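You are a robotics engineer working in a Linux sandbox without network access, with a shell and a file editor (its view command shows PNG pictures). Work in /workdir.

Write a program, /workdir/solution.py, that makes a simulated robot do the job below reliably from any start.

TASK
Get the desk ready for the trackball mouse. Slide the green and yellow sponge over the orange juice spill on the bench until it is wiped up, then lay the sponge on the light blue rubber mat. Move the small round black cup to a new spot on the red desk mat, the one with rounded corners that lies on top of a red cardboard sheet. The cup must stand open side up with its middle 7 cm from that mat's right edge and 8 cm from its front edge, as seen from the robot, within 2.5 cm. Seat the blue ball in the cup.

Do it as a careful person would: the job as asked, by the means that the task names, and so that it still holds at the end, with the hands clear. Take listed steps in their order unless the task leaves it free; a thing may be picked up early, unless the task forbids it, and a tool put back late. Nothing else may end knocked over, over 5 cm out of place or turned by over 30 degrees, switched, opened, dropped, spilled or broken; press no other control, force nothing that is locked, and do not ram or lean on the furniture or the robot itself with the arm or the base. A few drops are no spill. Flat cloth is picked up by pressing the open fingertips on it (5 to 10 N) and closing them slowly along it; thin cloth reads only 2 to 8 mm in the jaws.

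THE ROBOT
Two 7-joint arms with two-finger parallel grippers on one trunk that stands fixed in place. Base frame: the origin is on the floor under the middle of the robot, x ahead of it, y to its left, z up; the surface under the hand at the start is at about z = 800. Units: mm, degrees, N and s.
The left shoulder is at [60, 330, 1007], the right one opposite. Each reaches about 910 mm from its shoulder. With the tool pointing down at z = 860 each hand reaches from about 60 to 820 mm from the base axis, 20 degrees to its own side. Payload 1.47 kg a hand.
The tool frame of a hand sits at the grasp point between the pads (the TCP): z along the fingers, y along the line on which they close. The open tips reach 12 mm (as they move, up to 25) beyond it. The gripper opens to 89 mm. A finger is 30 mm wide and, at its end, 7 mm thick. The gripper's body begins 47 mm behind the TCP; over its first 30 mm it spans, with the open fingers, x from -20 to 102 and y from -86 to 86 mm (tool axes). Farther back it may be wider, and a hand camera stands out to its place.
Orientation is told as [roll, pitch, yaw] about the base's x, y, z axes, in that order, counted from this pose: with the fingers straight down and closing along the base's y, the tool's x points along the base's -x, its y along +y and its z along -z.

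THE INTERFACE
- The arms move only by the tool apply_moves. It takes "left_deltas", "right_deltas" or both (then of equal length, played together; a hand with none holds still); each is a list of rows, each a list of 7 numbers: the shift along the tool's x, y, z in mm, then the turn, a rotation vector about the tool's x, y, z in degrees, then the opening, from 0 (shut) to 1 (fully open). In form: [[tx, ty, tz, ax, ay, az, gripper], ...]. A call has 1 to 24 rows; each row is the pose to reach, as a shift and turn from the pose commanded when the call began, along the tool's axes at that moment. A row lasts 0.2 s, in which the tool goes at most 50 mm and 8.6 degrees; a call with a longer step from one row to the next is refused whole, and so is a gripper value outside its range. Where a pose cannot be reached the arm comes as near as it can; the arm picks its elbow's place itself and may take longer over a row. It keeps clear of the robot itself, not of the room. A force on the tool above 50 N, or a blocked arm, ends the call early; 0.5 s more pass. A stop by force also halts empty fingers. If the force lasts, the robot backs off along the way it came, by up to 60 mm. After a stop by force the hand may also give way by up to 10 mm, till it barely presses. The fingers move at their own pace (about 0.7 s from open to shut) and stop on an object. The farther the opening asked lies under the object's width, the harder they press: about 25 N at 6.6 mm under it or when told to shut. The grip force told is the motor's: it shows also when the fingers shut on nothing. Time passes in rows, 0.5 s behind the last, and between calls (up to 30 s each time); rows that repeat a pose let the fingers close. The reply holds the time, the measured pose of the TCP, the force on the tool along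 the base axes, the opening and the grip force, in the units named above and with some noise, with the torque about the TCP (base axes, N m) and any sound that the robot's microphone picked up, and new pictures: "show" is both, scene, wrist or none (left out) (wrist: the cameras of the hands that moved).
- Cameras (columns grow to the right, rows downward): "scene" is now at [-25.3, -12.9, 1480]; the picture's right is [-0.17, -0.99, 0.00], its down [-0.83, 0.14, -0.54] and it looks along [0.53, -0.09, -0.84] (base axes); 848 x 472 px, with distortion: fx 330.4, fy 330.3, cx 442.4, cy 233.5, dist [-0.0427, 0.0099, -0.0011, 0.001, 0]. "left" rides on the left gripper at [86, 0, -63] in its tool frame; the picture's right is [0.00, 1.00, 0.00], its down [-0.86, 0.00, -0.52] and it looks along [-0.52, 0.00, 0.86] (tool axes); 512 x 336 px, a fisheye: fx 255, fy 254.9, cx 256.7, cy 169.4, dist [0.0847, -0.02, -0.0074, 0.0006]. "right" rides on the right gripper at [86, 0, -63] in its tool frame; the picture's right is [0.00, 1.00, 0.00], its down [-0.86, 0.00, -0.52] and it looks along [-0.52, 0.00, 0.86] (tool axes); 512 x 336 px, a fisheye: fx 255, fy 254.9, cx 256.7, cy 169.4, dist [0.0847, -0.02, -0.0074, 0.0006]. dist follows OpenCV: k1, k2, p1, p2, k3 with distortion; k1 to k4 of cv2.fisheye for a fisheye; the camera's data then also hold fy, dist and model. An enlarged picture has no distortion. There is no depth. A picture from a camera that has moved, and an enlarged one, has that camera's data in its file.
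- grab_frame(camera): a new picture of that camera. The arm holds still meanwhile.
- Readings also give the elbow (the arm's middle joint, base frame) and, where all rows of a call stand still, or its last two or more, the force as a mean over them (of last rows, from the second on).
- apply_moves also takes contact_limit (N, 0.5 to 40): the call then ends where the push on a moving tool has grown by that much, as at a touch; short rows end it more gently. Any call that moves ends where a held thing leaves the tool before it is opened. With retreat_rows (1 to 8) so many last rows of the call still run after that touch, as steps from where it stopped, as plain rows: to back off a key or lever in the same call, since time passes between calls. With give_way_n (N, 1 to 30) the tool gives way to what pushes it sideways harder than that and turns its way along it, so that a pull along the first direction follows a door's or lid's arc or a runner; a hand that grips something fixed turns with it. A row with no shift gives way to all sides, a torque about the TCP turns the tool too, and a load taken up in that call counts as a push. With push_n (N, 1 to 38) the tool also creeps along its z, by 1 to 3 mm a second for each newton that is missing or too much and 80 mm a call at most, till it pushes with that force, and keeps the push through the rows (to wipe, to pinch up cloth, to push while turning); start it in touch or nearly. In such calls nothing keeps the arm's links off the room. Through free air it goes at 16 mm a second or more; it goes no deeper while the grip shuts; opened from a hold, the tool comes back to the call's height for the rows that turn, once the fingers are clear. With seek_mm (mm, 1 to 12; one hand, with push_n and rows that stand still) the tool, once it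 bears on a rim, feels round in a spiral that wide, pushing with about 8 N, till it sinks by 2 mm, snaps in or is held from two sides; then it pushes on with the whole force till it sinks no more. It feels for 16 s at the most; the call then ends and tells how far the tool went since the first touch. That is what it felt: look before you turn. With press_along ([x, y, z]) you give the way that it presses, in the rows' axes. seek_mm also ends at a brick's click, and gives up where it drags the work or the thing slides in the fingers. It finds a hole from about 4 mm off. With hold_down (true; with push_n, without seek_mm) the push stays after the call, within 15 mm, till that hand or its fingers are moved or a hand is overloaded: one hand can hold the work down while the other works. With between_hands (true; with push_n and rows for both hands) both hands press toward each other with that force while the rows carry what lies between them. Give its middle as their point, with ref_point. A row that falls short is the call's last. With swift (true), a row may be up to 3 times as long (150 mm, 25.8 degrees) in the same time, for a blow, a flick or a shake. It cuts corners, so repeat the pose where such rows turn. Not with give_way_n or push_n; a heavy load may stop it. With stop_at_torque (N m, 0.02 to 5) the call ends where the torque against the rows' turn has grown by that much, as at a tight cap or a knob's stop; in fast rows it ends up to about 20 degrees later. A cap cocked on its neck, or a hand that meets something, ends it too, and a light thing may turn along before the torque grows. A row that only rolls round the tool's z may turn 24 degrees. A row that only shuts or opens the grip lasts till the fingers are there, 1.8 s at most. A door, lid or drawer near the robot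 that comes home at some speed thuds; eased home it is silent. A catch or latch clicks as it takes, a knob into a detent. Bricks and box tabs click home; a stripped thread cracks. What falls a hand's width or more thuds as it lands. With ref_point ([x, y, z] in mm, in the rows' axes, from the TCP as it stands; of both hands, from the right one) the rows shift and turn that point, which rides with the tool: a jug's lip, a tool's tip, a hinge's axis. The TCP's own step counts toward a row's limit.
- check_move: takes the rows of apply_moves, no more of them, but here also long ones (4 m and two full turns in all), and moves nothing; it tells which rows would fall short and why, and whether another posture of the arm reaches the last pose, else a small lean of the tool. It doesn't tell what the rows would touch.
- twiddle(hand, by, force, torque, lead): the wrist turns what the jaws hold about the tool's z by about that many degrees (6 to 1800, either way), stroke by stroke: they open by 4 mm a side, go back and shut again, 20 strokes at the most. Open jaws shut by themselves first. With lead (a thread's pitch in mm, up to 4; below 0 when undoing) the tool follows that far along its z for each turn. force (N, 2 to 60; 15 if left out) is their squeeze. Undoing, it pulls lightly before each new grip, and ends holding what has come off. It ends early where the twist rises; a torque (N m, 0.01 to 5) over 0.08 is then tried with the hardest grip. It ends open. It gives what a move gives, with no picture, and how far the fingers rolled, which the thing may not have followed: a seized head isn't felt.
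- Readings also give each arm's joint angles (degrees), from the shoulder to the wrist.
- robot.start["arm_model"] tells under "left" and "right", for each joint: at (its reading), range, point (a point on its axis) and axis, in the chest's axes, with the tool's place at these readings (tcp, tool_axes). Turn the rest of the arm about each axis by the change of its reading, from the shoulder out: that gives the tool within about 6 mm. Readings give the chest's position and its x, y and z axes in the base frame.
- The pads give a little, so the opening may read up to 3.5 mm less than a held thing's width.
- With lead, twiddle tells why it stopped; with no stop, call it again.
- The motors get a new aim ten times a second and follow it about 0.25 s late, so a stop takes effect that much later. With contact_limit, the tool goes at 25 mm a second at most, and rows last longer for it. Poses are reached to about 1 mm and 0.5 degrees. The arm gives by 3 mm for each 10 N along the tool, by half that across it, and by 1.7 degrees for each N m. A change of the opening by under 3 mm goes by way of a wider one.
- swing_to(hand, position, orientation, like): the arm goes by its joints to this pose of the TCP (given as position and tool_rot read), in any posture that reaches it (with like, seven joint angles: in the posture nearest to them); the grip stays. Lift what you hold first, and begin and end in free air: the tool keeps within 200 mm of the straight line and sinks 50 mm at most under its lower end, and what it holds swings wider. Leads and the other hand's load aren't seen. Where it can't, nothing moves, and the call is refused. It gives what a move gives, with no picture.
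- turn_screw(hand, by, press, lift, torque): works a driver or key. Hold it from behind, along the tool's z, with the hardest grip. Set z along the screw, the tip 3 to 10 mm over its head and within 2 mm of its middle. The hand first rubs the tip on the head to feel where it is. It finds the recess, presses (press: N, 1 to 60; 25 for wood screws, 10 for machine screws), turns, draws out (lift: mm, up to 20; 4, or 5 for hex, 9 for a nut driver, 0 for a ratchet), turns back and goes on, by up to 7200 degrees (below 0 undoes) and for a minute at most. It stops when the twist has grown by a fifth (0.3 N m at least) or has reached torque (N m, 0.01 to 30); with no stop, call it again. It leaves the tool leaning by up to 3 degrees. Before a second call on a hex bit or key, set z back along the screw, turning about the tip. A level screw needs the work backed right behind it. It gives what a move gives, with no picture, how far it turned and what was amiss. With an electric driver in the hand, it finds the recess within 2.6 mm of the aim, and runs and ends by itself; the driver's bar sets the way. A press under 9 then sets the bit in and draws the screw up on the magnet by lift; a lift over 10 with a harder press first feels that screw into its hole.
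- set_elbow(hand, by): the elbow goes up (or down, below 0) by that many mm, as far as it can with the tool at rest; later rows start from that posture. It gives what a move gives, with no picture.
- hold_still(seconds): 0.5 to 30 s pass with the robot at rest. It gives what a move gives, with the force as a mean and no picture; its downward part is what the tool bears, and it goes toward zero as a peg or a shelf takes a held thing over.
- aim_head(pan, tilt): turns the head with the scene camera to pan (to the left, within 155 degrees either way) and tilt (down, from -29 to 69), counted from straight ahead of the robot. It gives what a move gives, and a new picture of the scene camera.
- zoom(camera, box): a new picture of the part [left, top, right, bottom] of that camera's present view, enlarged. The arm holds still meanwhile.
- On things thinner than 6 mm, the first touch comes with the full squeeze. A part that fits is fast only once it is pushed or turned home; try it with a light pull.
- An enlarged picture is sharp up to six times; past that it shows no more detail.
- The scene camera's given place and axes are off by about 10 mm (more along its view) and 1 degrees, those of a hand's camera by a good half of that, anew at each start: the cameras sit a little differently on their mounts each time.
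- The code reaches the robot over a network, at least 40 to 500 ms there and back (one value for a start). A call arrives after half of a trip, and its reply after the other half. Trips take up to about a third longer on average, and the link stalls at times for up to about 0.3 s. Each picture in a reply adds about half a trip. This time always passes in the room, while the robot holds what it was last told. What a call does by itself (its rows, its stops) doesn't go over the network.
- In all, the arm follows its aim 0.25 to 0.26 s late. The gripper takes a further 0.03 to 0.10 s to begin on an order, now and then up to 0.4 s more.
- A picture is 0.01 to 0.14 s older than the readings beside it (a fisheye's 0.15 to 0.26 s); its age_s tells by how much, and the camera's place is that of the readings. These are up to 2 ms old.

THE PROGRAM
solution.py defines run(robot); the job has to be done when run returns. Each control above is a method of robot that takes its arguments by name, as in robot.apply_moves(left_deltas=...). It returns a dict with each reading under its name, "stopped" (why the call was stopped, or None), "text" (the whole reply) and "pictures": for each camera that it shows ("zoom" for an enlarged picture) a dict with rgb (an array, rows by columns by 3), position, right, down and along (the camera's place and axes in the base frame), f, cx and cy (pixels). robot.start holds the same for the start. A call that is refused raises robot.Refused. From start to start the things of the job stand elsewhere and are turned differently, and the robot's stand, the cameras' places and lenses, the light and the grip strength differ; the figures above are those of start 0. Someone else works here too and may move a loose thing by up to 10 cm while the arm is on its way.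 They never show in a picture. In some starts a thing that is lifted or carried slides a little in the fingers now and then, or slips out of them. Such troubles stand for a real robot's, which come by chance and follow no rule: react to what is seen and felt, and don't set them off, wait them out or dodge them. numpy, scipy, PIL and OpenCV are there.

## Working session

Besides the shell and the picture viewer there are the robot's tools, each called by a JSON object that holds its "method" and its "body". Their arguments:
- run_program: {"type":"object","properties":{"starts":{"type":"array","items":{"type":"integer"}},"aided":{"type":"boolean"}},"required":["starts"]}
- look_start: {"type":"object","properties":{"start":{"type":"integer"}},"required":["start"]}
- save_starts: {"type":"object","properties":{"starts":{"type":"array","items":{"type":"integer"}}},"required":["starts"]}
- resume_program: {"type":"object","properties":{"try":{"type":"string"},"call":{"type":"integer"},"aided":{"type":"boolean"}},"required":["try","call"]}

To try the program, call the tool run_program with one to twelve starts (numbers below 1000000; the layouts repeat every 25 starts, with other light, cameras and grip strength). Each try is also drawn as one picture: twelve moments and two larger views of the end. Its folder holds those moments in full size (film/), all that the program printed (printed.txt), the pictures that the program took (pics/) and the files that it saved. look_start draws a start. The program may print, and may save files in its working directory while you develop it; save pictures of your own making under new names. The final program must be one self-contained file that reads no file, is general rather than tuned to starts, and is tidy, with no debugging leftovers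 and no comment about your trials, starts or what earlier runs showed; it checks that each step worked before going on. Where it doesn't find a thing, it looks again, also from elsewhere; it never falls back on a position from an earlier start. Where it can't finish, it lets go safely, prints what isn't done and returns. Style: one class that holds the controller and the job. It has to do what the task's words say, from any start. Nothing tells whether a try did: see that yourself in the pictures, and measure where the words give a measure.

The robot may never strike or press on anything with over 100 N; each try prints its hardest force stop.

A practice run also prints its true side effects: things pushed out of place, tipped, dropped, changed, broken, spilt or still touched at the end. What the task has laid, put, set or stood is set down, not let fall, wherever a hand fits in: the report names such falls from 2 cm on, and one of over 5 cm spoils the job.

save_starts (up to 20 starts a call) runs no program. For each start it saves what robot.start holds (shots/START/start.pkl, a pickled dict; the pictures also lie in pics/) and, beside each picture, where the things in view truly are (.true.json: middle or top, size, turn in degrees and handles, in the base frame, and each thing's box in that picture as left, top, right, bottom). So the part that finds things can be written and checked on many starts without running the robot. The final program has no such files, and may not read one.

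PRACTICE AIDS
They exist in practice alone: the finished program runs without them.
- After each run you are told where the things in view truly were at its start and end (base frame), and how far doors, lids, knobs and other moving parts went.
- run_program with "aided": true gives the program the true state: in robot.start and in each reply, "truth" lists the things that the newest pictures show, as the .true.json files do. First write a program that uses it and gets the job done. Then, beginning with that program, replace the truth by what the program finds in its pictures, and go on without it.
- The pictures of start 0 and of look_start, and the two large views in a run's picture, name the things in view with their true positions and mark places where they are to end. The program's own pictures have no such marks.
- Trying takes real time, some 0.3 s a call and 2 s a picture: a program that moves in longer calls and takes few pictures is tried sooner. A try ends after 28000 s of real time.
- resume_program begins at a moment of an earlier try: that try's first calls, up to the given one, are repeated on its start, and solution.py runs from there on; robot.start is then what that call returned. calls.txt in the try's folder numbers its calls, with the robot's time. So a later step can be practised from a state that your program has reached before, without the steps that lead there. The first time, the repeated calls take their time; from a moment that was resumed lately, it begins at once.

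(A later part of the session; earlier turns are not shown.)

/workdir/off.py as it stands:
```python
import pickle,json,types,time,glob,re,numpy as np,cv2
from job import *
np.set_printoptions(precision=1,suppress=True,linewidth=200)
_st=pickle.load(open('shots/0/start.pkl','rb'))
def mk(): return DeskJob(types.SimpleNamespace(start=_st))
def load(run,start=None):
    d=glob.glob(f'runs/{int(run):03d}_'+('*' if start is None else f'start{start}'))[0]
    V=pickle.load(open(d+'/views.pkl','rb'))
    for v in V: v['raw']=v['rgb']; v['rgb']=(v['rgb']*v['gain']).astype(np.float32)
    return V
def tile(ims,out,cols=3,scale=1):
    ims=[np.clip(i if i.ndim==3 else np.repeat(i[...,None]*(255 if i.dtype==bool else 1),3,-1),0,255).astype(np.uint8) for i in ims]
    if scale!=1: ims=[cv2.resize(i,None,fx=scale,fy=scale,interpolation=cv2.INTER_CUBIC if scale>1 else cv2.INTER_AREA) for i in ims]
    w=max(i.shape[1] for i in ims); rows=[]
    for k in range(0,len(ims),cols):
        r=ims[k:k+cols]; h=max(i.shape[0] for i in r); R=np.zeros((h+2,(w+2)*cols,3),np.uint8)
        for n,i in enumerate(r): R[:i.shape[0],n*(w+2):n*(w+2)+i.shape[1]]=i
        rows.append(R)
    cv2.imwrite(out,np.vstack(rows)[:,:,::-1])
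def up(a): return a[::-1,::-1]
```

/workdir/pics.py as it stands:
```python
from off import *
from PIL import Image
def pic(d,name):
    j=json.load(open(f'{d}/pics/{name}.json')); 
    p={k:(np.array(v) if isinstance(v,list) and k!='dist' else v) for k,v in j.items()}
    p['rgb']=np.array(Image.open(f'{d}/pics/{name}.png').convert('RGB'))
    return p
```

```bash
cd /workdir && wc -l job.py && cat job.py
```

```text
927 job.py
"""Wipe up the juice, put the sponge away, move the cup and seat the ball in it.

The left hand works the sponge, the right hand the cup and the ball. Each step first looks whether
its result already holds and otherwise works toward it, so repeating a step both checks it and
makes up for a thing that was moved or has slipped.

Lengths are in mm and angles in degrees, in the base frame. A hand's pose is (x, y, z, heading,
lean): the heading is the side on which its camera stands out, the lean tips the fingers toward
that side.
"""
import itertools

import cv2
import numpy as np
from numpy.linalg import norm
from scipy import ndimage
from scipy.optimize import least_squares
from scipy.spatial.transform import Rotation

# The robot.
SIDE = {"left": 1, "right": -1}
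SHOULDER = np.array([60.0, 330.0, 1007.0])
PARK = np.array([250.0, 560.0, 1050.0])
PARK_HEADING = 50.0
PARK_JOINTS = [-50, -35, 0, 137, 0, 80, 0]
FINGERS_DOWN = np.diag([-1.0, 1.0, -1.0])
WRIST_BEHIND_TCP, WRIST_OFFSET = 247.0, 76.0
WRIST_RANGE, WIPE_REACH = (185.0, 632.0), 760.0
FULL_OPENING, FINGER_WIDTH = 89.0, 30.0
TIP_REACH = ([34, 44, 58, 71, 89], [24.8, 23.6, 21.6, 18.5, 12.0])  # opening, tips beyond the TCP
ROW_TIME, MOST_ROWS, ROW_TURN = 0.2, 24, 7.0
FREE_SPEED, CARRY_SPEED, WIPE_SPEED, TOUCH_SPEED = 200.0, 70.0, 50.0, 15.0
TOUCH_FORCE, WIPE_FORCE = 3.0, 6.0

# The things; heights count from the bench top.
BENCH_Z = 800.0
CLEAR_HEIGHT = 115.0
SPONGE_LENGTH, SPONGE_WIDTH, SPONGE_HEIGHT, SPONGE_GRIP = 90.0, 60.0, 32.0, 44.0
CUP_RADIUS, CUP_HEIGHT = 22.0, 22.0
BALL_RADIUS, BALL_GRIP_DEPTH = 17.0, 13.0
BLUE_MAT_HEIGHT, RED_MAT_HEIGHT = 3.0, 5.0
CUP_FROM_RIGHT, CUP_FROM_FRONT, CUP_TOLERANCE = 70.0, 80.0, 14.0
WORK_CENTRE, WORK_HALF = (610.0, 0.0), (480.0, 680.0)

# Hue range, least saturation and least value, with the bench balanced to a grey of 100.
COLOURS = {
    "green": (100, 160, 0.22, 25),
    "yellow": (36, 72, 0.30, 45),
    "orange": (17, 35, 0.22, 55),
    "red": (335, 368, 0.45, 35),
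    "light blue": (197, 215, 0.16, 70),
    "blue": (214, 242, 0.35, 25),
}
TRIES, PASSES = 8, 5


class DeskJob:
    """The controller of both arms and the job that it does."""

    def __init__(self, robot):
        self.robot = robot
        self.state = robot.start
        self.opening = {hand: FULL_OPENING for hand in SIDE}
        self.mount_error = {camera: np.zeros(6) for camera in ("scene", *SIDE)}
        self.gain = {camera: np.ones(3) for camera in self.mount_error}
        self.mount = {}
        for hand in SIDE:
            picture, axes = robot.start["pictures"][hand], self.measured_axes(hand)
            self.mount[hand] = ((picture["position"] - self.pose(hand)[:3]) @ axes, picture["along"] @ axes)
        self.bench = BENCH_Z
        self.spill = None
        self.blue_mat = None
        self.red_mat = None
        self.cup = None
        self.not_done = []

    # ------------------------------------------------------------------ arms

    @staticmethod
    def plane_axes(heading):
        """Columns: the level direction of this heading, and the one to its left."""
        cos, sin = np.cos(np.radians(heading)), np.sin(np.radians(heading))
        return np.array([[cos, -sin], [sin, cos]])

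    @staticmethod
    def tool_axes(heading, lean):
        return Rotation.from_euler("ZY", [heading + 180, lean], degrees=True).as_matrix() @ FINGERS_DOWN

    def measured_axes(self, hand):
        return Rotation.from_euler("xyz", self.state[hand + "_tool_rot"], degrees=True).as_matrix() @ FINGERS_DOWN

    def pose(self, hand):
        _, pitch, yaw = self.state[hand + "_tool_rot"]
        return np.array([*self.state[hand + "_position"], yaw % 360 - 180, pitch])

    def holding(self, hand):
        return self.state[hand + "_grasp_force"] > 3.0

    @staticmethod
    def bearing(hand, point):
        """The heading from the shoulder to a point, at which the wrist is in mid range."""
        return np.degrees(np.arctan2(point[1] - SIDE[hand] * SHOULDER[1], point[0] - SHOULDER[0]))

    def tip_pose(self, tips, heading, lean, opening):
        """The pose that puts the middle of the fingertips at this point."""
        reach = np.interp(opening, *TIP_REACH)
        return np.array([*(tips - reach * self.tool_axes(heading, lean)[:, 2]), heading, lean])

    def strain(self, hand, pose):
        """By how much a pose would overstretch or overfold the arm; 0 where it is comfortable."""
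        along = self.tool_axes(*pose[3:])[:, 2]
        wrist = pose[:3] - WRIST_BEHIND_TCP * along - SHOULDER * [1, SIDE[hand], 1]
        distance = np.hypot(norm(np.cross(wrist, along)) - WRIST_OFFSET, wrist @ along)
        return max(WRIST_RANGE[0] - distance, distance - WRIST_RANGE[1], 0.0)

    def easy_lean(self, hand, poses_at, wanted=0.0):
        """The lean nearest to the wanted one at which all of poses_at(lean) are comfortable."""
        return min(np.arange(-24.0, 61.0, 2.0),
                   key=lambda lean: 10 * max(self.strain(hand, pose) for pose in poses_at(lean)) + abs(lean - wanted))

    def move(self, hand, *path, speed=FREE_SPEED, **options):
        """Run the hand straight from pose to pose; False if it was stopped or fell short."""
        steps, last = [], self.pose(hand)
        for goal in path:
            way = goal - last
            count = int(np.ceil(max(1, norm(way[:3]) / (speed * ROW_TIME), norm(way[3:]) / ROW_TURN)))
            steps += [last + way * (i + 1) / count for i in range(count)]
            last = np.array(goal)
        steered = np.array([1, 1, "push_n" not in options])
        for first in range(0, len(steps), MOST_ROWS):
            here, axes, rows = self.pose(hand), self.measured_axes(hand), []
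            for step in steps[first:first + MOST_ROWS]:
                shift = ((step - here)[:3] * steered) @ axes
                turn = Rotation.from_matrix(axes.T @ self.tool_axes(*step[3:])).as_rotvec(degrees=True)
                rows.append([*shift.tolist(), *turn.tolist(), self.opening[hand] / FULL_OPENING])
            self.state = self.robot.apply_moves(**{hand + "_deltas": rows}, **options)
            miss = self.pose(hand) - step
            if self.state["stopped"] or norm(miss[:3] * steered) > 9 or norm(miss[3:]) > 1.5:
                return False
        return True

    def move_exactly(self, hand, pose, speed=FREE_SPEED):
        """Move to a pose and take out what error remains."""
        for _ in range(3):
            if not self.move(hand, pose, speed=speed):
                return False
            if norm((self.pose(hand) - pose)[:2]) < 0.9:
                break
        return True

    def at_height(self, hand, z):
        pose = self.pose(hand)
        pose[2] = z
        return pose

    def feel(self, hand, pose):
        """Move slowly to a pose; False if something is touched before it."""
        return self.move(hand, pose, speed=TOUCH_SPEED, contact_limit=TOUCH_FORCE)

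    def rise(self, hand):
        """Go straight up until the hand is clear of everything on the bench."""
        pose = self.pose(hand)
        if pose[2] < self.bench + CLEAR_HEIGHT - 10:
            pose[2] = self.bench + CLEAR_HEIGHT
            lean = self.easy_lean(hand, lambda lean: [np.r_[pose[:4], lean]], pose[4])
            self.move(hand, np.r_[pose[:4], lean], speed=FREE_SPEED / 2)

    def travel(self, hand, pose):
        """Take an empty hand to a pose, above everything on the bench."""
        self.rise(hand)
        above = np.array(pose)
        above[2] = max(pose[2], self.bench + CLEAR_HEIGHT)
        above[4] = self.easy_lean(hand, lambda lean: [np.r_[above[:4], lean]], pose[4])
        if self.move(hand, above, pose):
            return True
        self.park(hand)
        return self.move(hand, above, pose)

    def grip(self, hand, opening):
        self.opening[hand] = opening
        self.state = self.robot.apply_moves(**{hand + "_deltas": [[0, 0, 0, 0, 0, 0, opening / FULL_OPENING]] * 2})

    def park(self, hand):
        """Take the hand to the side, out of the head camera's view, with the elbow up."""
        position = PARK * [1, SIDE[hand], 1]
        if norm(self.pose(hand)[:3] - position) < 10:
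            return
        self.rise(hand)
        for extra in (0, 40, 80):
            try:
                self.state = self.robot.swing_to(
                    hand=hand, position=(position + [extra, 0, 0]).tolist(), like=PARK_JOINTS,
                    orientation=[0, 0, (SIDE[hand] * PARK_HEADING) % 360 - 180])
                return
            except self.robot.Refused:
                self.move(hand, self.at_height(hand, self.pose(hand)[2] + 30))
        raise RuntimeError(f"the {hand} arm finds no way to its resting place")

    def release(self, hand):
        """Open the fingers a little and draw them out upward."""
        self.grip(hand, min(FULL_OPENING, self.state[hand + "_grip_width"] + (30 if hand == "left" else 12)))
        self.move(hand, self.at_height(hand, self.pose(hand)[2] + 25), speed=CARRY_SPEED)
        self.rise(hand)

    def put_down(self, hand):
        """Lower what the hand holds until it stands on something, and let go."""
        if self.holding(hand):
            self.feel(hand, self.at_height(hand, self.bench + 20))
        self.release(hand)

    # --------------------------------------------------------------- cameras

    def picture(self, camera, around=None, half=None):
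        """A new picture; enlarged to the patch of bench around a point, if one is given."""
        view = self.as_view(camera, self.robot.grab_frame(camera=camera)["pictures"][camera])
        if around is None:
            return view
        corners = [[*(around + np.multiply(half, sign)), self.bench] for sign in itertools.product((-1, 1), repeat=2)]
        pixels = np.clip(self.project(view, np.array(corners)), 0, view["rgb"].shape[1::-1])
        box = [*pixels.min(0).astype(int).tolist(), *pixels.max(0).astype(int).tolist()]
        return self.as_view(camera, self.robot.zoom(camera=camera, box=box)["pictures"]["zoom"])

    def as_view(self, camera, picture):
        """A picture with its colours balanced and its camera's place corrected."""
        axes = np.column_stack([picture["right"], picture["down"], picture["along"]])
        origin, axes = self.corrected(np.array(picture["position"]), axes, self.mount_error[camera])
        rgb = (picture["rgb"] * self.gain[camera]).astype(np.float32)
        return {**picture, "rgb": rgb, "origin": origin, "axes": axes}

    @staticmethod
    def corrected(origin, axes, error):
        return origin + axes @ error[:3], axes @ Rotation.from_rotvec(error[3:6], degrees=True).as_matrix()

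    @staticmethod
    def project(view, points):
        """The pixels (column, row) at which points appear."""
        x, y, z = np.moveaxis((points - view["origin"]) @ view["axes"], -1, 0)
        k = view.get("dist")
        if view.get("model") == "fisheye":
            radius = np.hypot(x, y) + 1e-9
            angle = np.minimum(np.arctan2(radius, z), 1.35)
            scale = angle * np.polyval([*k[::-1], 1], angle ** 2) / radius
            u, v = x * scale, y * scale
        else:
            u, v = x / np.maximum(z, 1), y / np.maximum(z, 1)
            if k is not None:
                square = np.minimum(u * u + v * v, 4)
                scale = np.polyval([k[4], k[1], k[0], 1], square)
                u, v = (u * scale + 2 * k[2] * u * v + k[3] * (square + 2 * u * u),
                        v * scale + 2 * k[3] * u * v + k[2] * (square + 2 * v * v))
        return np.stack([view["cx"] + view["f"] * u, view["cy"] + view.get("fy", view["f"]) * v], -1)

    def sample(self, view, points):
        """The colours seen at a grid of points; black outside the picture."""
        pixels = self.project(view, points).astype(np.float32)
        return cv2.remap(view["rgb"], pixels[..., 0], pixels[..., 1], cv2.INTER_LINEAR)

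    def top_view(self, view, centre, half, height, step=1.0, heading=0.0):
        """The picture laid onto a level plane: the place (x, y) and the colour of each cell."""
        offsets = np.meshgrid(*(np.arange(-h, h + step / 2, step) for h in np.broadcast_to(half, 2)), indexing="ij")
        places = np.asarray(centre)[:2] + np.stack(offsets, -1) @ self.plane_axes(heading).T
        return places, self.sample(view, np.dstack([places, np.full(places.shape[:2], self.bench + height)]))

    @staticmethod
    def coloured(rgb, name):
        first, last, saturation, value = COLOURS[name]
        hsv = cv2.cvtColor(rgb, cv2.COLOR_RGB2HSV)
        return ((hsv[..., 0] - first) % 360 <= last - first) & (hsv[..., 1] > saturation) & (hsv[..., 2] > value)

    @staticmethod
    def disc(radius):
        return cv2.getStructuringElement(cv2.MORPH_ELLIPSE, (2 * int(radius) + 1,) * 2)

    def morph(self, mask, operation, radius):
        return cv2.morphologyEx(mask.astype(np.uint8), operation, self.disc(radius)) > 0

    @staticmethod
    def blobs(mask, least):
        """The connected parts of a mask that have at least so many cells, largest first."""
        _, labels, stats, _ = cv2.connectedComponentsWithStats(mask.astype(np.uint8))
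        areas = stats[1:, cv2.CC_STAT_AREA]
        return [labels == index + 1 for index in np.argsort(-areas) if areas[index] >= least]

    @staticmethod
    def rectangle(points):
        """The centre, length, width and lengthwise heading of the rectangle around points."""
        centre, (length, width), heading = cv2.minAreaRect(points.astype(np.float32))
        if length < width:
            length, width, heading = width, length, heading + 90
        return np.array(centre), length, width, heading

    def look_at(self, hand, point, distance, lean=24.0, turn=0.0):
        """Aim the hand's camera at a place on the bench from this distance and take a picture."""
        heading = self.bearing(hand, point) + turn
        place, along = self.mount[hand]

        def pose_at(lean):
            position = np.r_[point[:2], self.bench] - self.tool_axes(heading, lean) @ (place + distance * along)
            position[2] = max(position[2], self.bench + CLEAR_HEIGHT)
            return np.r_[position, heading, lean]

        self.travel(hand, pose_at(self.easy_lean(hand, lambda lean: [pose_at(lean)], lean)))
        return self.picture(hand)

    def search(self, hand, find, what):
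        """Look for a thing with the head camera, then with the hand's from several places."""
        self.park(hand)
        found = find(self.picture("scene"))
        for x, y in itertools.product((380, 640), (100, 400, -150)):
            if found is None:
                found = find(self.look_at(hand, np.array([x, SIDE[hand] * y]), 300))
        if found is None:
            raise RuntimeError(f"the {what} is not to be seen")
        return found

    # ----------------------------------------------------------- calibration

    def balance(self, camera, view, centre):
        """Set the camera's colour gains so that the bench comes out a grey of 100."""
< truncated lines 322-646 >
...acle[axis] > middle[axis]:
                            last[axis] = obstacle[axis] - keep_off[axis]
                            first[axis] = min(first[axis], last[axis] - half[axis])
                        else:
                            first[axis] = obstacle[axis] + keep_off[axis]
                            last[axis] = max(last[axis], first[axis] + half[axis])
                spare = min(*(low - first + sponge), *(last + sponge - high))
                plans.append((min(spare, 22) - abs(turn) / 30, heading, first, last))
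        _, heading, first, last = max(plans, key=lambda plan: plan[0])
        lanes = np.linspace(first[0], last[0], int(np.ceil((last[0] - first[0]) / 35)) + 1)
        zigzag = [(lane, end) for i, lane in enumerate(lanes) for end in (first[1], last[1])[::1 - 2 * (i % 2)]]
        return heading, np.array(zigzag + zigzag[-2::-1]) @ self.plane_axes(heading).T

    def carry_aside(self):
        """Carry the sponge to where the arm hides neither the spill nor the blue mat."""
        place = self.blue_mat[0] + [-230, 110]
        return self.carry_sponge((*place, self.bearing("left", place)))

    def wipe_spill(self):
        """True if the bench is clean; else wipe it once."""
        if self.spill is None:
            self.spill = self.search("left", self.find_spill, "spill")
            self.blue_mat = self.search("left", self.find_blue_mat, "blue mat")
        if not self.holding("left"):
            sponge, _ = self.search("left", self.find_sponge, "sponge")
            self.park("left")
            if norm(self.spill - sponge, axis=1).min() > SPONGE_LENGTH and not len(self.wet_places()):
                return True
            if not self.pick_sponge():
                return False
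        if not self.carry_aside():
            return False
        wet = self.wet_places()
        if not len(wet):
            return True
        heading, zigzag = self.plan_strokes(wet, self.find_ball(self.picture("scene")))
        if not self.carry_sponge((*zigzag[0], heading)):
            return False
        self.move("left", self.at_height("left", self.bench + 55), speed=CARRY_SPEED)
        self.feel("left", self.at_height("left", self.bench + 26))
        height = self.pose("left")[2]
        if not -2 < height - self.bench - SPONGE_HEIGHT < 15:  # the sponge has shifted too far in the fingers
            self.release("left")
            return False
        self.move("left", *(np.r_[point, height, heading, 0] for point in zigzag), speed=WIPE_SPEED, push_n=WIPE_FORCE)
        return False

    def lay_sponge(self):
        """True if the sponge lies on the blue mat; else lay it there."""
        if not self.holding("left"):
            centre, heading = self.search("left", self.find_sponge, "sponge")
            self.blue_mat = self.search("left", self.find_blue_mat, "blue mat")
            middle, length, width, mat_heading = self.blue_mat
            corners = np.array(list(itertools.product((-0.5, 0.5), repeat=2))) * [SPONGE_LENGTH, SPONGE_WIDTH]
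            corners = (centre + corners @ self.plane_axes(heading).T - middle) @ self.plane_axes(mat_heading)
            if np.all(np.abs(corners) < [length / 2, width / 2]):
                return True
            if not self.pick_sponge():
                return False
        if not self.carry_aside():
            return False
        mat = self.find_blue_mat(self.picture("scene"))
        spot = None if mat is None else self.free_spot(mat)
        if spot is None:  # free the hand, so that the next try can look for the mat from elsewhere
            self.put_down("left")
            return False
        centre, heading = spot
        if not self.carry_sponge((self.pose("left")[0], centre[1], heading), (*centre, heading)):
            return False
        self.move("left", self.at_height("left", self.bench + 58), speed=CARRY_SPEED)
        self.put_down("left")
        return False

    # ------------------------------------------------------ the cup and ball

    def cup_goal(self):
        """Where the cup belongs, measured from the desk mat's edges with the hand's camera."""
        if self.red_mat is None:
            corner, heading = self.search("right", self.find_red_mat, "red desk mat")
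            for offset in ((30, 70), (0, 140), (60, 20)):
                closer = self.find_red_mat(self.look_at("right", corner + offset, 280, lean=52), corner)
                if closer is not None and norm(closer[0] - corner) < 20:
                    corner, heading = closer
                    break
            self.red_mat = corner, heading
        corner, heading = self.red_mat
        return corner + self.plane_axes(heading) @ [CUP_FROM_FRONT, CUP_FROM_RIGHT]

    def locate_cup(self):
        """Search the desk mat for the cup; its centre, and a picture of it from straight above."""
        corner, heading = self.red_mat
        stations = [corner + self.plane_axes(heading) @ offset
                    for offset in ((90, 200), (90, 50), (90, 380), (260, 130), (260, 340), (-90, 130), (-90, 340))]
        for station in ([] if self.cup is None else [self.cup]) + stations:
            view = self.look_at("right", station, 240)
            guess = self.find_cup(view)
            if guess is None:
                continue
            if norm(guess - station) > 25:
                view = self.look_at("right", guess, 240)
            guess = self.find_cup(view, guess, least=0.62)
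            if guess is not None:
                self.cup = guess
                return guess, view
        raise RuntimeError("the cup is not to be seen")

    def roomy_heading(self, view, centre, radius, ground):
        """The heading at which the fingers have most room beside a round thing that rests at this height."""
        half, bearing = 90, self.bearing("right", centre)
        places, rgb = self.top_view(view, centre, half, ground)
        free = self.coloured(rgb, "red") | (norm(places - centre, axis=-1) < radius + 6)
        on_bench = ground < RED_MAT_HEIGHT / 2
        if on_bench:
            free |= (rgb.min(-1) > 0.72 * rgb.max(-1)) & (np.abs(rgb.mean(-1) - 100) < 55)
        free = self.morph(free, cv2.MORPH_CLOSE, 5 if on_bench else 2)
        room = ndimage.distance_transform_edt(free) - ndimage.distance_transform_edt(~free)
        fingers = np.array(list(itertools.product(range(-15, 16, 5), (-radius - 10, radius + 10))))

        def merit(heading):
            cells = np.round(half + fingers @ self.plane_axes(heading).T).astype(int)
            return min(room[tuple(cells.T)].min(), 25) - abs(heading - bearing) / 15

        return max(bearing + np.arange(-90, 91, 3), key=merit)

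    def pick_cup(self, centre, view, goal):
        """Take the cup from outside, with the fingertips just over the mat."""
        foot = self.bench + RED_MAT_HEIGHT
        heading = self.roomy_heading(view, centre, CUP_RADIUS, RED_MAT_HEIGHT)
        wide, narrow = 2 * CUP_RADIUS + 12, 2 * CUP_RADIUS + 6
        lean = self.easy_lean("right", lambda lean: [
            self.tip_pose(np.r_[place, foot + 40], heading, lean, wide) for place in (centre, goal)])
        self.grip("right", wide)
        hover = self.tip_pose(np.r_[centre, foot + CUP_HEIGHT + 16], heading, lean, wide)
        if not (self.travel("right", hover) and self.move_exactly("right", hover)):
            return False
        seen = self.find_cup(self.picture("right"), centre, least=0.35)
        if seen is None or norm(seen - centre) > 4:
            return False
        if not self.feel("right", self.tip_pose(np.r_[centre, foot + 13], heading, lean, wide)):
            return False
        self.grip("right", narrow)
        tips = foot + 4 + FINGER_WIDTH / 2 * abs(np.sin(np.radians(lean)))
        self.feel("right", self.tip_pose(np.r_[centre, tips], heading, lean, narrow))
        self.grip("right", 2 * CUP_RADIUS - 9)
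        if not (self.holding("right") and abs(self.state["right_grip_width"] - 2 * CUP_RADIUS + 1) < 4):
            self.release("right")
            return False
        return True

    def move_cup(self):
        """True if the cup stands in its place; else move it there."""
        goal = self.cup_goal()
        centre, view = self.locate_cup()
        if norm(centre - goal) < CUP_TOLERANCE:
            return True
        if not self.pick_cup(centre, view, goal):
            return False
        grasp = self.pose("right")
        lifted = grasp + [0, 0, 28, 0, 0]
        above = lifted + [*(goal - centre), 0, 0, 0]
        if self.move("right", lifted, speed=CARRY_SPEED / 2) and self.move("right", above, speed=CARRY_SPEED):
            self.cup = goal
        self.put_down("right")
        return False

    def locate_ball(self):
        """The ball's centre where two lines of sight meet, and a picture of it from straight above."""
        centre = self.search("right", self.find_ball, "ball")
        for _ in range(5):
            aside = centre[:2] + self.plane_axes(self.bearing("right", centre)) @ [0, 80]
            views = [self.look_at("right", aside, 220, lean=6), self.look_at("right", centre, 220)]
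            seen = [self.find_ball(view) for view in views]
            if any(point is None for point in seen):
                break
            rays = [point - view["origin"] for point, view in zip(seen, views)]
            reaches = np.linalg.lstsq(np.c_[rays[0], -rays[1]], views[1]["origin"] - views[0]["origin"], rcond=None)[0]
            ends = [view["origin"] + reach * ray for view, reach, ray in zip(views, reaches, rays)]
            height, centre = ends[1][2] - self.bench, seen[1]
            if norm(ends[0] - ends[1]) < 3 and height > BALL_RADIUS - 4:
                return (seen[1] if height < BALL_RADIUS + 3 else ends[1]), views[1]
        return None, None

    def pick_ball(self):
        """Take the ball with the fingertips well under its middle; its centre, or None."""
        centre, view = self.locate_ball()
        if centre is None:
            return None
        height = centre[2] - self.bench
        heading = self.roomy_heading(view, centre[:2], BALL_RADIUS, height - BALL_RADIUS)
        lean = self.easy_lean("right", lambda lean: [self.tip_pose(centre, heading, lean, 2 * BALL_RADIUS)])
        along = self.tool_axes(heading, lean)[:, 2]
        tips = centre + (BALL_GRIP_DEPTH - FINGER_WIDTH / 2 * norm(along[:2])) * along
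        grasp = self.tip_pose(tips, heading, lean, 2 * BALL_RADIUS)
        hover = grasp + [0, 0, 42, 0, 0]
        self.grip("right", 2 * BALL_RADIUS + 22)
        if not (self.travel("right", hover) and self.move_exactly("right", hover)):
            return None
        seen = self.find_ball(self.picture("right"), height)
        if seen is None or norm(seen - centre) > 4 or not self.feel("right", grasp):
            return None
        self.grip("right", 2 * BALL_RADIUS - 9)
        if not (self.holding("right") and abs(self.state["right_grip_width"] - 2 * BALL_RADIUS + 1) < 4):
            self.release("right")
            return None
        return centre

    def deliver_ball(self, home):
        """Carry the ball low to the cup, from the front, and let it in; take it back if the cup has gone."""
        grasp, rim = self.pose("right"), self.bench + RED_MAT_HEIGHT + CUP_HEIGHT
        offset = (home - grasp[:3]) @ self.measured_axes("right") * [1, 0, 1]

        def holding_at(place, z, heading, lean):
            return np.r_[np.r_[place, z] - self.tool_axes(heading, lean) @ offset, heading, lean]

        heading, height = self.bearing("right", self.cup), rim + BALL_RADIUS + 14
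        lean = self.easy_lean("right", lambda lean: [holding_at(self.cup, height, heading, lean)])
        run_up = home[:2] if abs(home[1] - self.cup[1]) < 60 else self.cup - [220, 0]
        way = [holding_at(home[:2], max(height, home[2] + 15), *grasp[3:]),
               holding_at(run_up, height, heading, grasp[4]),
               holding_at(self.cup - [60, 0], height, heading, lean)]
        if self.move("right", way[0], speed=CARRY_SPEED / 2) and self.move("right", *way[1:], speed=CARRY_SPEED):
            cup = self.find_cup(self.picture("right"), self.cup)
            if cup is None or norm(cup - self.cup_goal()) > CUP_TOLERANCE:
                self.move("right", *way[1::-1], speed=CARRY_SPEED)
            elif self.move_exactly("right", holding_at(cup, height, heading, lean), speed=CARRY_SPEED):
                lowest = self.tip_pose(np.r_[cup, rim + 2.5], heading, lean, 2 * BALL_RADIUS)
                self.feel("right", self.at_height("right", lowest[2]))
                self.release("right")
                return
        self.put_down("right")

    def seat_ball(self):
        """True if the ball sits in the cup, and the cup in its place; else work toward that."""
        if not self.move_cup():
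            return False
        ball = self.find_ball(self.picture("right"), RED_MAT_HEIGHT + CUP_HEIGHT - 1)
        if ball is not None and norm(ball[:2] - self.cup) < 6:
            return True
        home = self.pick_ball()
        if home is not None:
            self.deliver_ball(home)
        return False

    # --------------------------------------------------------------- the job

    def work_through(self, steps):
        """Repeat each step until it is seen to hold; True if none of them needed any work."""
        self.not_done, reworked = list(steps), []
        for name, step in steps.items():
            if not step():
                reworked.append(name)
                if not any(step() for _ in range(TRIES)):
                    raise RuntimeError(f"{name} failed {TRIES} times")
            self.not_done.remove(name)
        self.not_done = reworked
        return not reworked

    def clear_hands(self):
        """Set down whatever is still held and take both hands away from the work."""
        for hand in SIDE:
            try:
                if self.holding(hand):
                    self.put_down(hand)
                self.park(hand)
            except (RuntimeError, self.robot.Refused) as reason:
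                print(f"The {hand} hand is not clear: {reason}")

    def run(self):
        """Do the steps in their order, then go over them again until all of them hold."""
        steps = {"wiping up the spill": self.wipe_spill, "laying the sponge on the blue mat": self.lay_sponge,
                 "moving the cup": self.move_cup, "seating the ball": self.seat_ball}
        self.not_done = list(steps)
        try:
            self.calibrate()
            if not any(self.work_through(steps) for _ in range(PASSES)):
                raise RuntimeError("things do not stay as they were left")
            print("All done.")
        except Exception as reason:  # whatever went wrong, the hands must still let go safely
            print(f"Not done: {', '.join(self.not_done)} ({reason}).")
        self.clear_hands()


def run(robot):
    DeskJob(robot).run()
```

```bash
cd /workdir && cat stress.py && cat hues.py && ls
```

```text
from off import *
import sys,os
from concurrent.futures import ProcessPoolExecutor
cv2.setNumThreads(1)
def nums(s): return np.array([float(x) for x in re.findall(r'-?\d+\.?\d*',s)])
def perturbations(rng):
    g=lambda *k: (lambda im: im*np.array(k,np.float32))
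    gam=lambda k: (lambda im: (100*(im/100)**k).astype(np.float32))
    sat=lambda k: (lambda im: np.maximum(im.mean(-1,keepdims=True)+k*(im-im.mean(-1,keepdims=True)),0).astype(np.float32))
    return {'none':lambda im:im,'R+':g(1.04,1,1),'R-':g(.96,1,1),'G+':g(1,1.04,1),'G-':g(1,.96,1),'B+':g(1,1,1.04),'B-':g(1,1,.96),
      'dark':g(.8,.8,.8),'light':g(1.25,1.25,1.25),'gam-':gam(.85),'gam+':gam(1.15),'sat-':sat(.85),'sat+':sat(1.15),
      'blur':lambda im:cv2.GaussianBlur(im,(0,0),.7),'noise':lambda im:np.maximum(im+rng.normal(0,3,im.shape),0).astype(np.float32)}
def one(d):
    try: L=open(d+'/log.txt').read()
    except: L=open(d+'/printed.txt').read()
    V=pickle.load(open(d+'/views.pkl','rb'))
    for v in V: v['rgb']=(v['rgb']*v['gain']).astype(np.float32)
    j=mk(); calls=[]; corner=None; lines=L.splitlines(); seen=set()
    for n,l in enumerate(lines):
        m=re.match(r'\d+ v(\d+) (find_\w+|free_spot|wet_places) -> (\S+)',l)
        if not m: continue
        k,f,r=int(m[1]),m[2],m[3]; v=V[k]; cam=v['cam']; val=None if r=='None' else nums(r)
        if f=='find_spill':
            j.spill=j.find_spill(v); calls.append((f,v,lambda v:(s.mean(0) if (s:=j.find_spill(v)) is not None else None),j.spill.mean(0),4))
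        elif f=='wet_places':
            def fw(v):
                j.picture=lambda *a:v; return np.array([min(len(j.wet_places()),1)*100,0])
            tag='clean' if r=='[]' else 'wet'
            calls.append((tag,v,fw,np.array([0 if r=='[]' else 100,0]),4))
        elif f=='find_sponge' and val is not None:
            calls.append((f+'_'+cam+('_mat' if val[0]>500 else ''),v,lambda v:(s[0] if (s:=j.find_sponge(v)) is not None else None),val[:2],5))
        elif f=='find_blue_mat':
            mat=(val[:2],*val[2:5]); calls.append((f,v,lambda v:(s[0] if (s:=j.find_blue_mat(v)) is not None else None),val[:2],6))
        elif f=='free_spot':
            def fs(v,mat=mat):
                j.picture=lambda *a:v; s=j.free_spot(mat); return None if s is None else s[0]
            calls.append((f,v,fs,val[:2],35))
        elif f=='find_red_mat':
            calls.append((f+'_'+cam,v,lambda v,c=corner:(s[0] if (s:=j.find_red_mat(v,c)) is not None else None),val[:2],6)); corner=val[:2]
        elif f=='find_ball':
            if val is None: calls.append(('no_ball_in_cup',v,lambda v:j.find_ball(v,26),None,0))
            else:
                if (f,cam,val[2]>822,k//3) in seen: continue
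                seen.add((f,cam,val[2]>822,k//3))
                calls.append((f+'_'+cam+('_cup' if val[2]>822 else ''),v,lambda v,h=val[2]-800:j.find_ball(v,h),val[:2],3))
        elif f=='find_cup' and val is not None:
            z=v['state']['right_position'][2]; held=v['state']['right_grasp_force']>3
            tag='cup_deliver' if held else 'cup_hover' if z<900 else 'cup_above'
            if (tag,k) in seen: continue
            seen.add((tag,k))
            if tag=='cup_above':
                ctr=j.field(v)[0]; near=np.linalg.norm(ctr-val[:2])<25
                fn=(lambda v:(None if (g:=j.find_cup(v)) is None else j.find_cup(v,g,.62))) if near else (lambda v:j.find_cup(v))
            else: fn=lambda v,c=val[:2],least=.35 if tag=='cup_hover' else .45:j.find_cup(v,c,least)
            calls.append((tag,v,fn,val[:2],3))
    P=perturbations(np.random.default_rng(0)); out=[]; done=set()
    for tag,v,fn,want,tol in calls:
        key=(tag,None if want is None else tuple((want//40).tolist()),round(v['origin'][2]/30))
        if key in done: continue
        done.add(key)
        if len(sys.argv)>2 and not re.search(sys.argv[2],tag): continue
        for pn,p in P.items():
            r=fn({**v,'rgb':p(v['rgb'])})
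            res='ok' if (r is None and want is None) else 'miss' if r is None else 'WRONG' if want is None or np.linalg.norm(r[:2]-want)>max(15,tol) else 'off' if np.linalg.norm(r[:2]-want)>tol else 'ok'
            out.append((d.split('/')[1],tag,pn,res,[i for i,x in enumerate(V) if x is v][0]))
    return out
if __name__=='__main__':
    ds=[d for r in sys.argv[1].split(',') for d in sorted(glob.glob(f'runs/{int(r):03d}_*'))]
    with ProcessPoolExecutor(2) as ex: R=[x for r in ex.map(one,ds) for x in r]
    pickle.dump(R,open('stress.pkl','wb'))
    from collections import Counter
    for tag in dict.fromkeys(r[1] for r in R):
        print(tag,sum(r[1]==tag and r[2]=='none' for r in R),dict(Counter(r[2]+':'+r[3] for r in R if r[1]==tag and r[3]!='ok')))
from pics import *
import os
def scenes():
    out=[]
    for d in sorted(glob.glob('runs/0*_start*')):
        if int(d[5:8])<7: continue
        if os.path.exists(d+'/views.pkl'):
            v=pickle.load(open(d+'/views.pkl','rb'))[9]; v['raw']=v['rgb']; v['rgb']=(v['rgb']*v['gain']).astype(np.float32)
        else:
            n=sorted(f[:-4] for f in os.listdir(d+'/pics') if f.endswith('.png'))
            k=[i for i,f in enumerate(n) if 'zoom' in f][0]
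            j=mk(); j.balance('scene',j.as_view('scene',pic(d,n[k])),(390,0)); v=j.as_view('scene',pic(d,n[k+1])); v['gain']=j.gain['scene']
        out.append((d.split('/')[1],v))
    return out
if __name__=='__main__':
    S=scenes(); pickle.dump(S,open('scenes.pkl','wb'))
    j=mk()
    for name,v in S:
        places,rgb=j.top_view(v,(610,0),(480,900),0,2.0)
        hsv=cv2.cvtColor(rgb,cv2.COLOR_RGB2HSV)
        o=j.morph((hsv[...,0]>10)&(hsv[...,0]<60)&(hsv[...,1]>.22)&(hsv[...,2]>55),cv2.MORPH_CLOSE,2)
        s=''
        for b in j.blobs(o,450)[:4]:
            c=places[b].mean(0); core=j.morph(b,cv2.MORPH_ERODE,3)
            if not core.any(): continue
            h=np.median(hsv[core],0); val=hsv[core][:,2]
            s+=f" |{c.round()} a{b.sum()*4} h{h[0]:.0f} s{h[1]:.2f} v{h[2]:.0f} cv{val.std()/val.mean():.2f}"
        print(name,v['gain'].round(2).tolist(),s)
calcheck.py
caltest.py
caltest2.py
cols.py
devwrap.py
faults.py
faults2.py
geo.py
hues.py
job.py
job_v1.py
kin.py
lib0.py
mont.py
moved.py
off.py
pics
pics.py
runs
scenes.pkl
shots
solution.py
start0
stress.pkl
stress.py
summ.py
t.png
t_start.py
tmp
wetcheck.py
```

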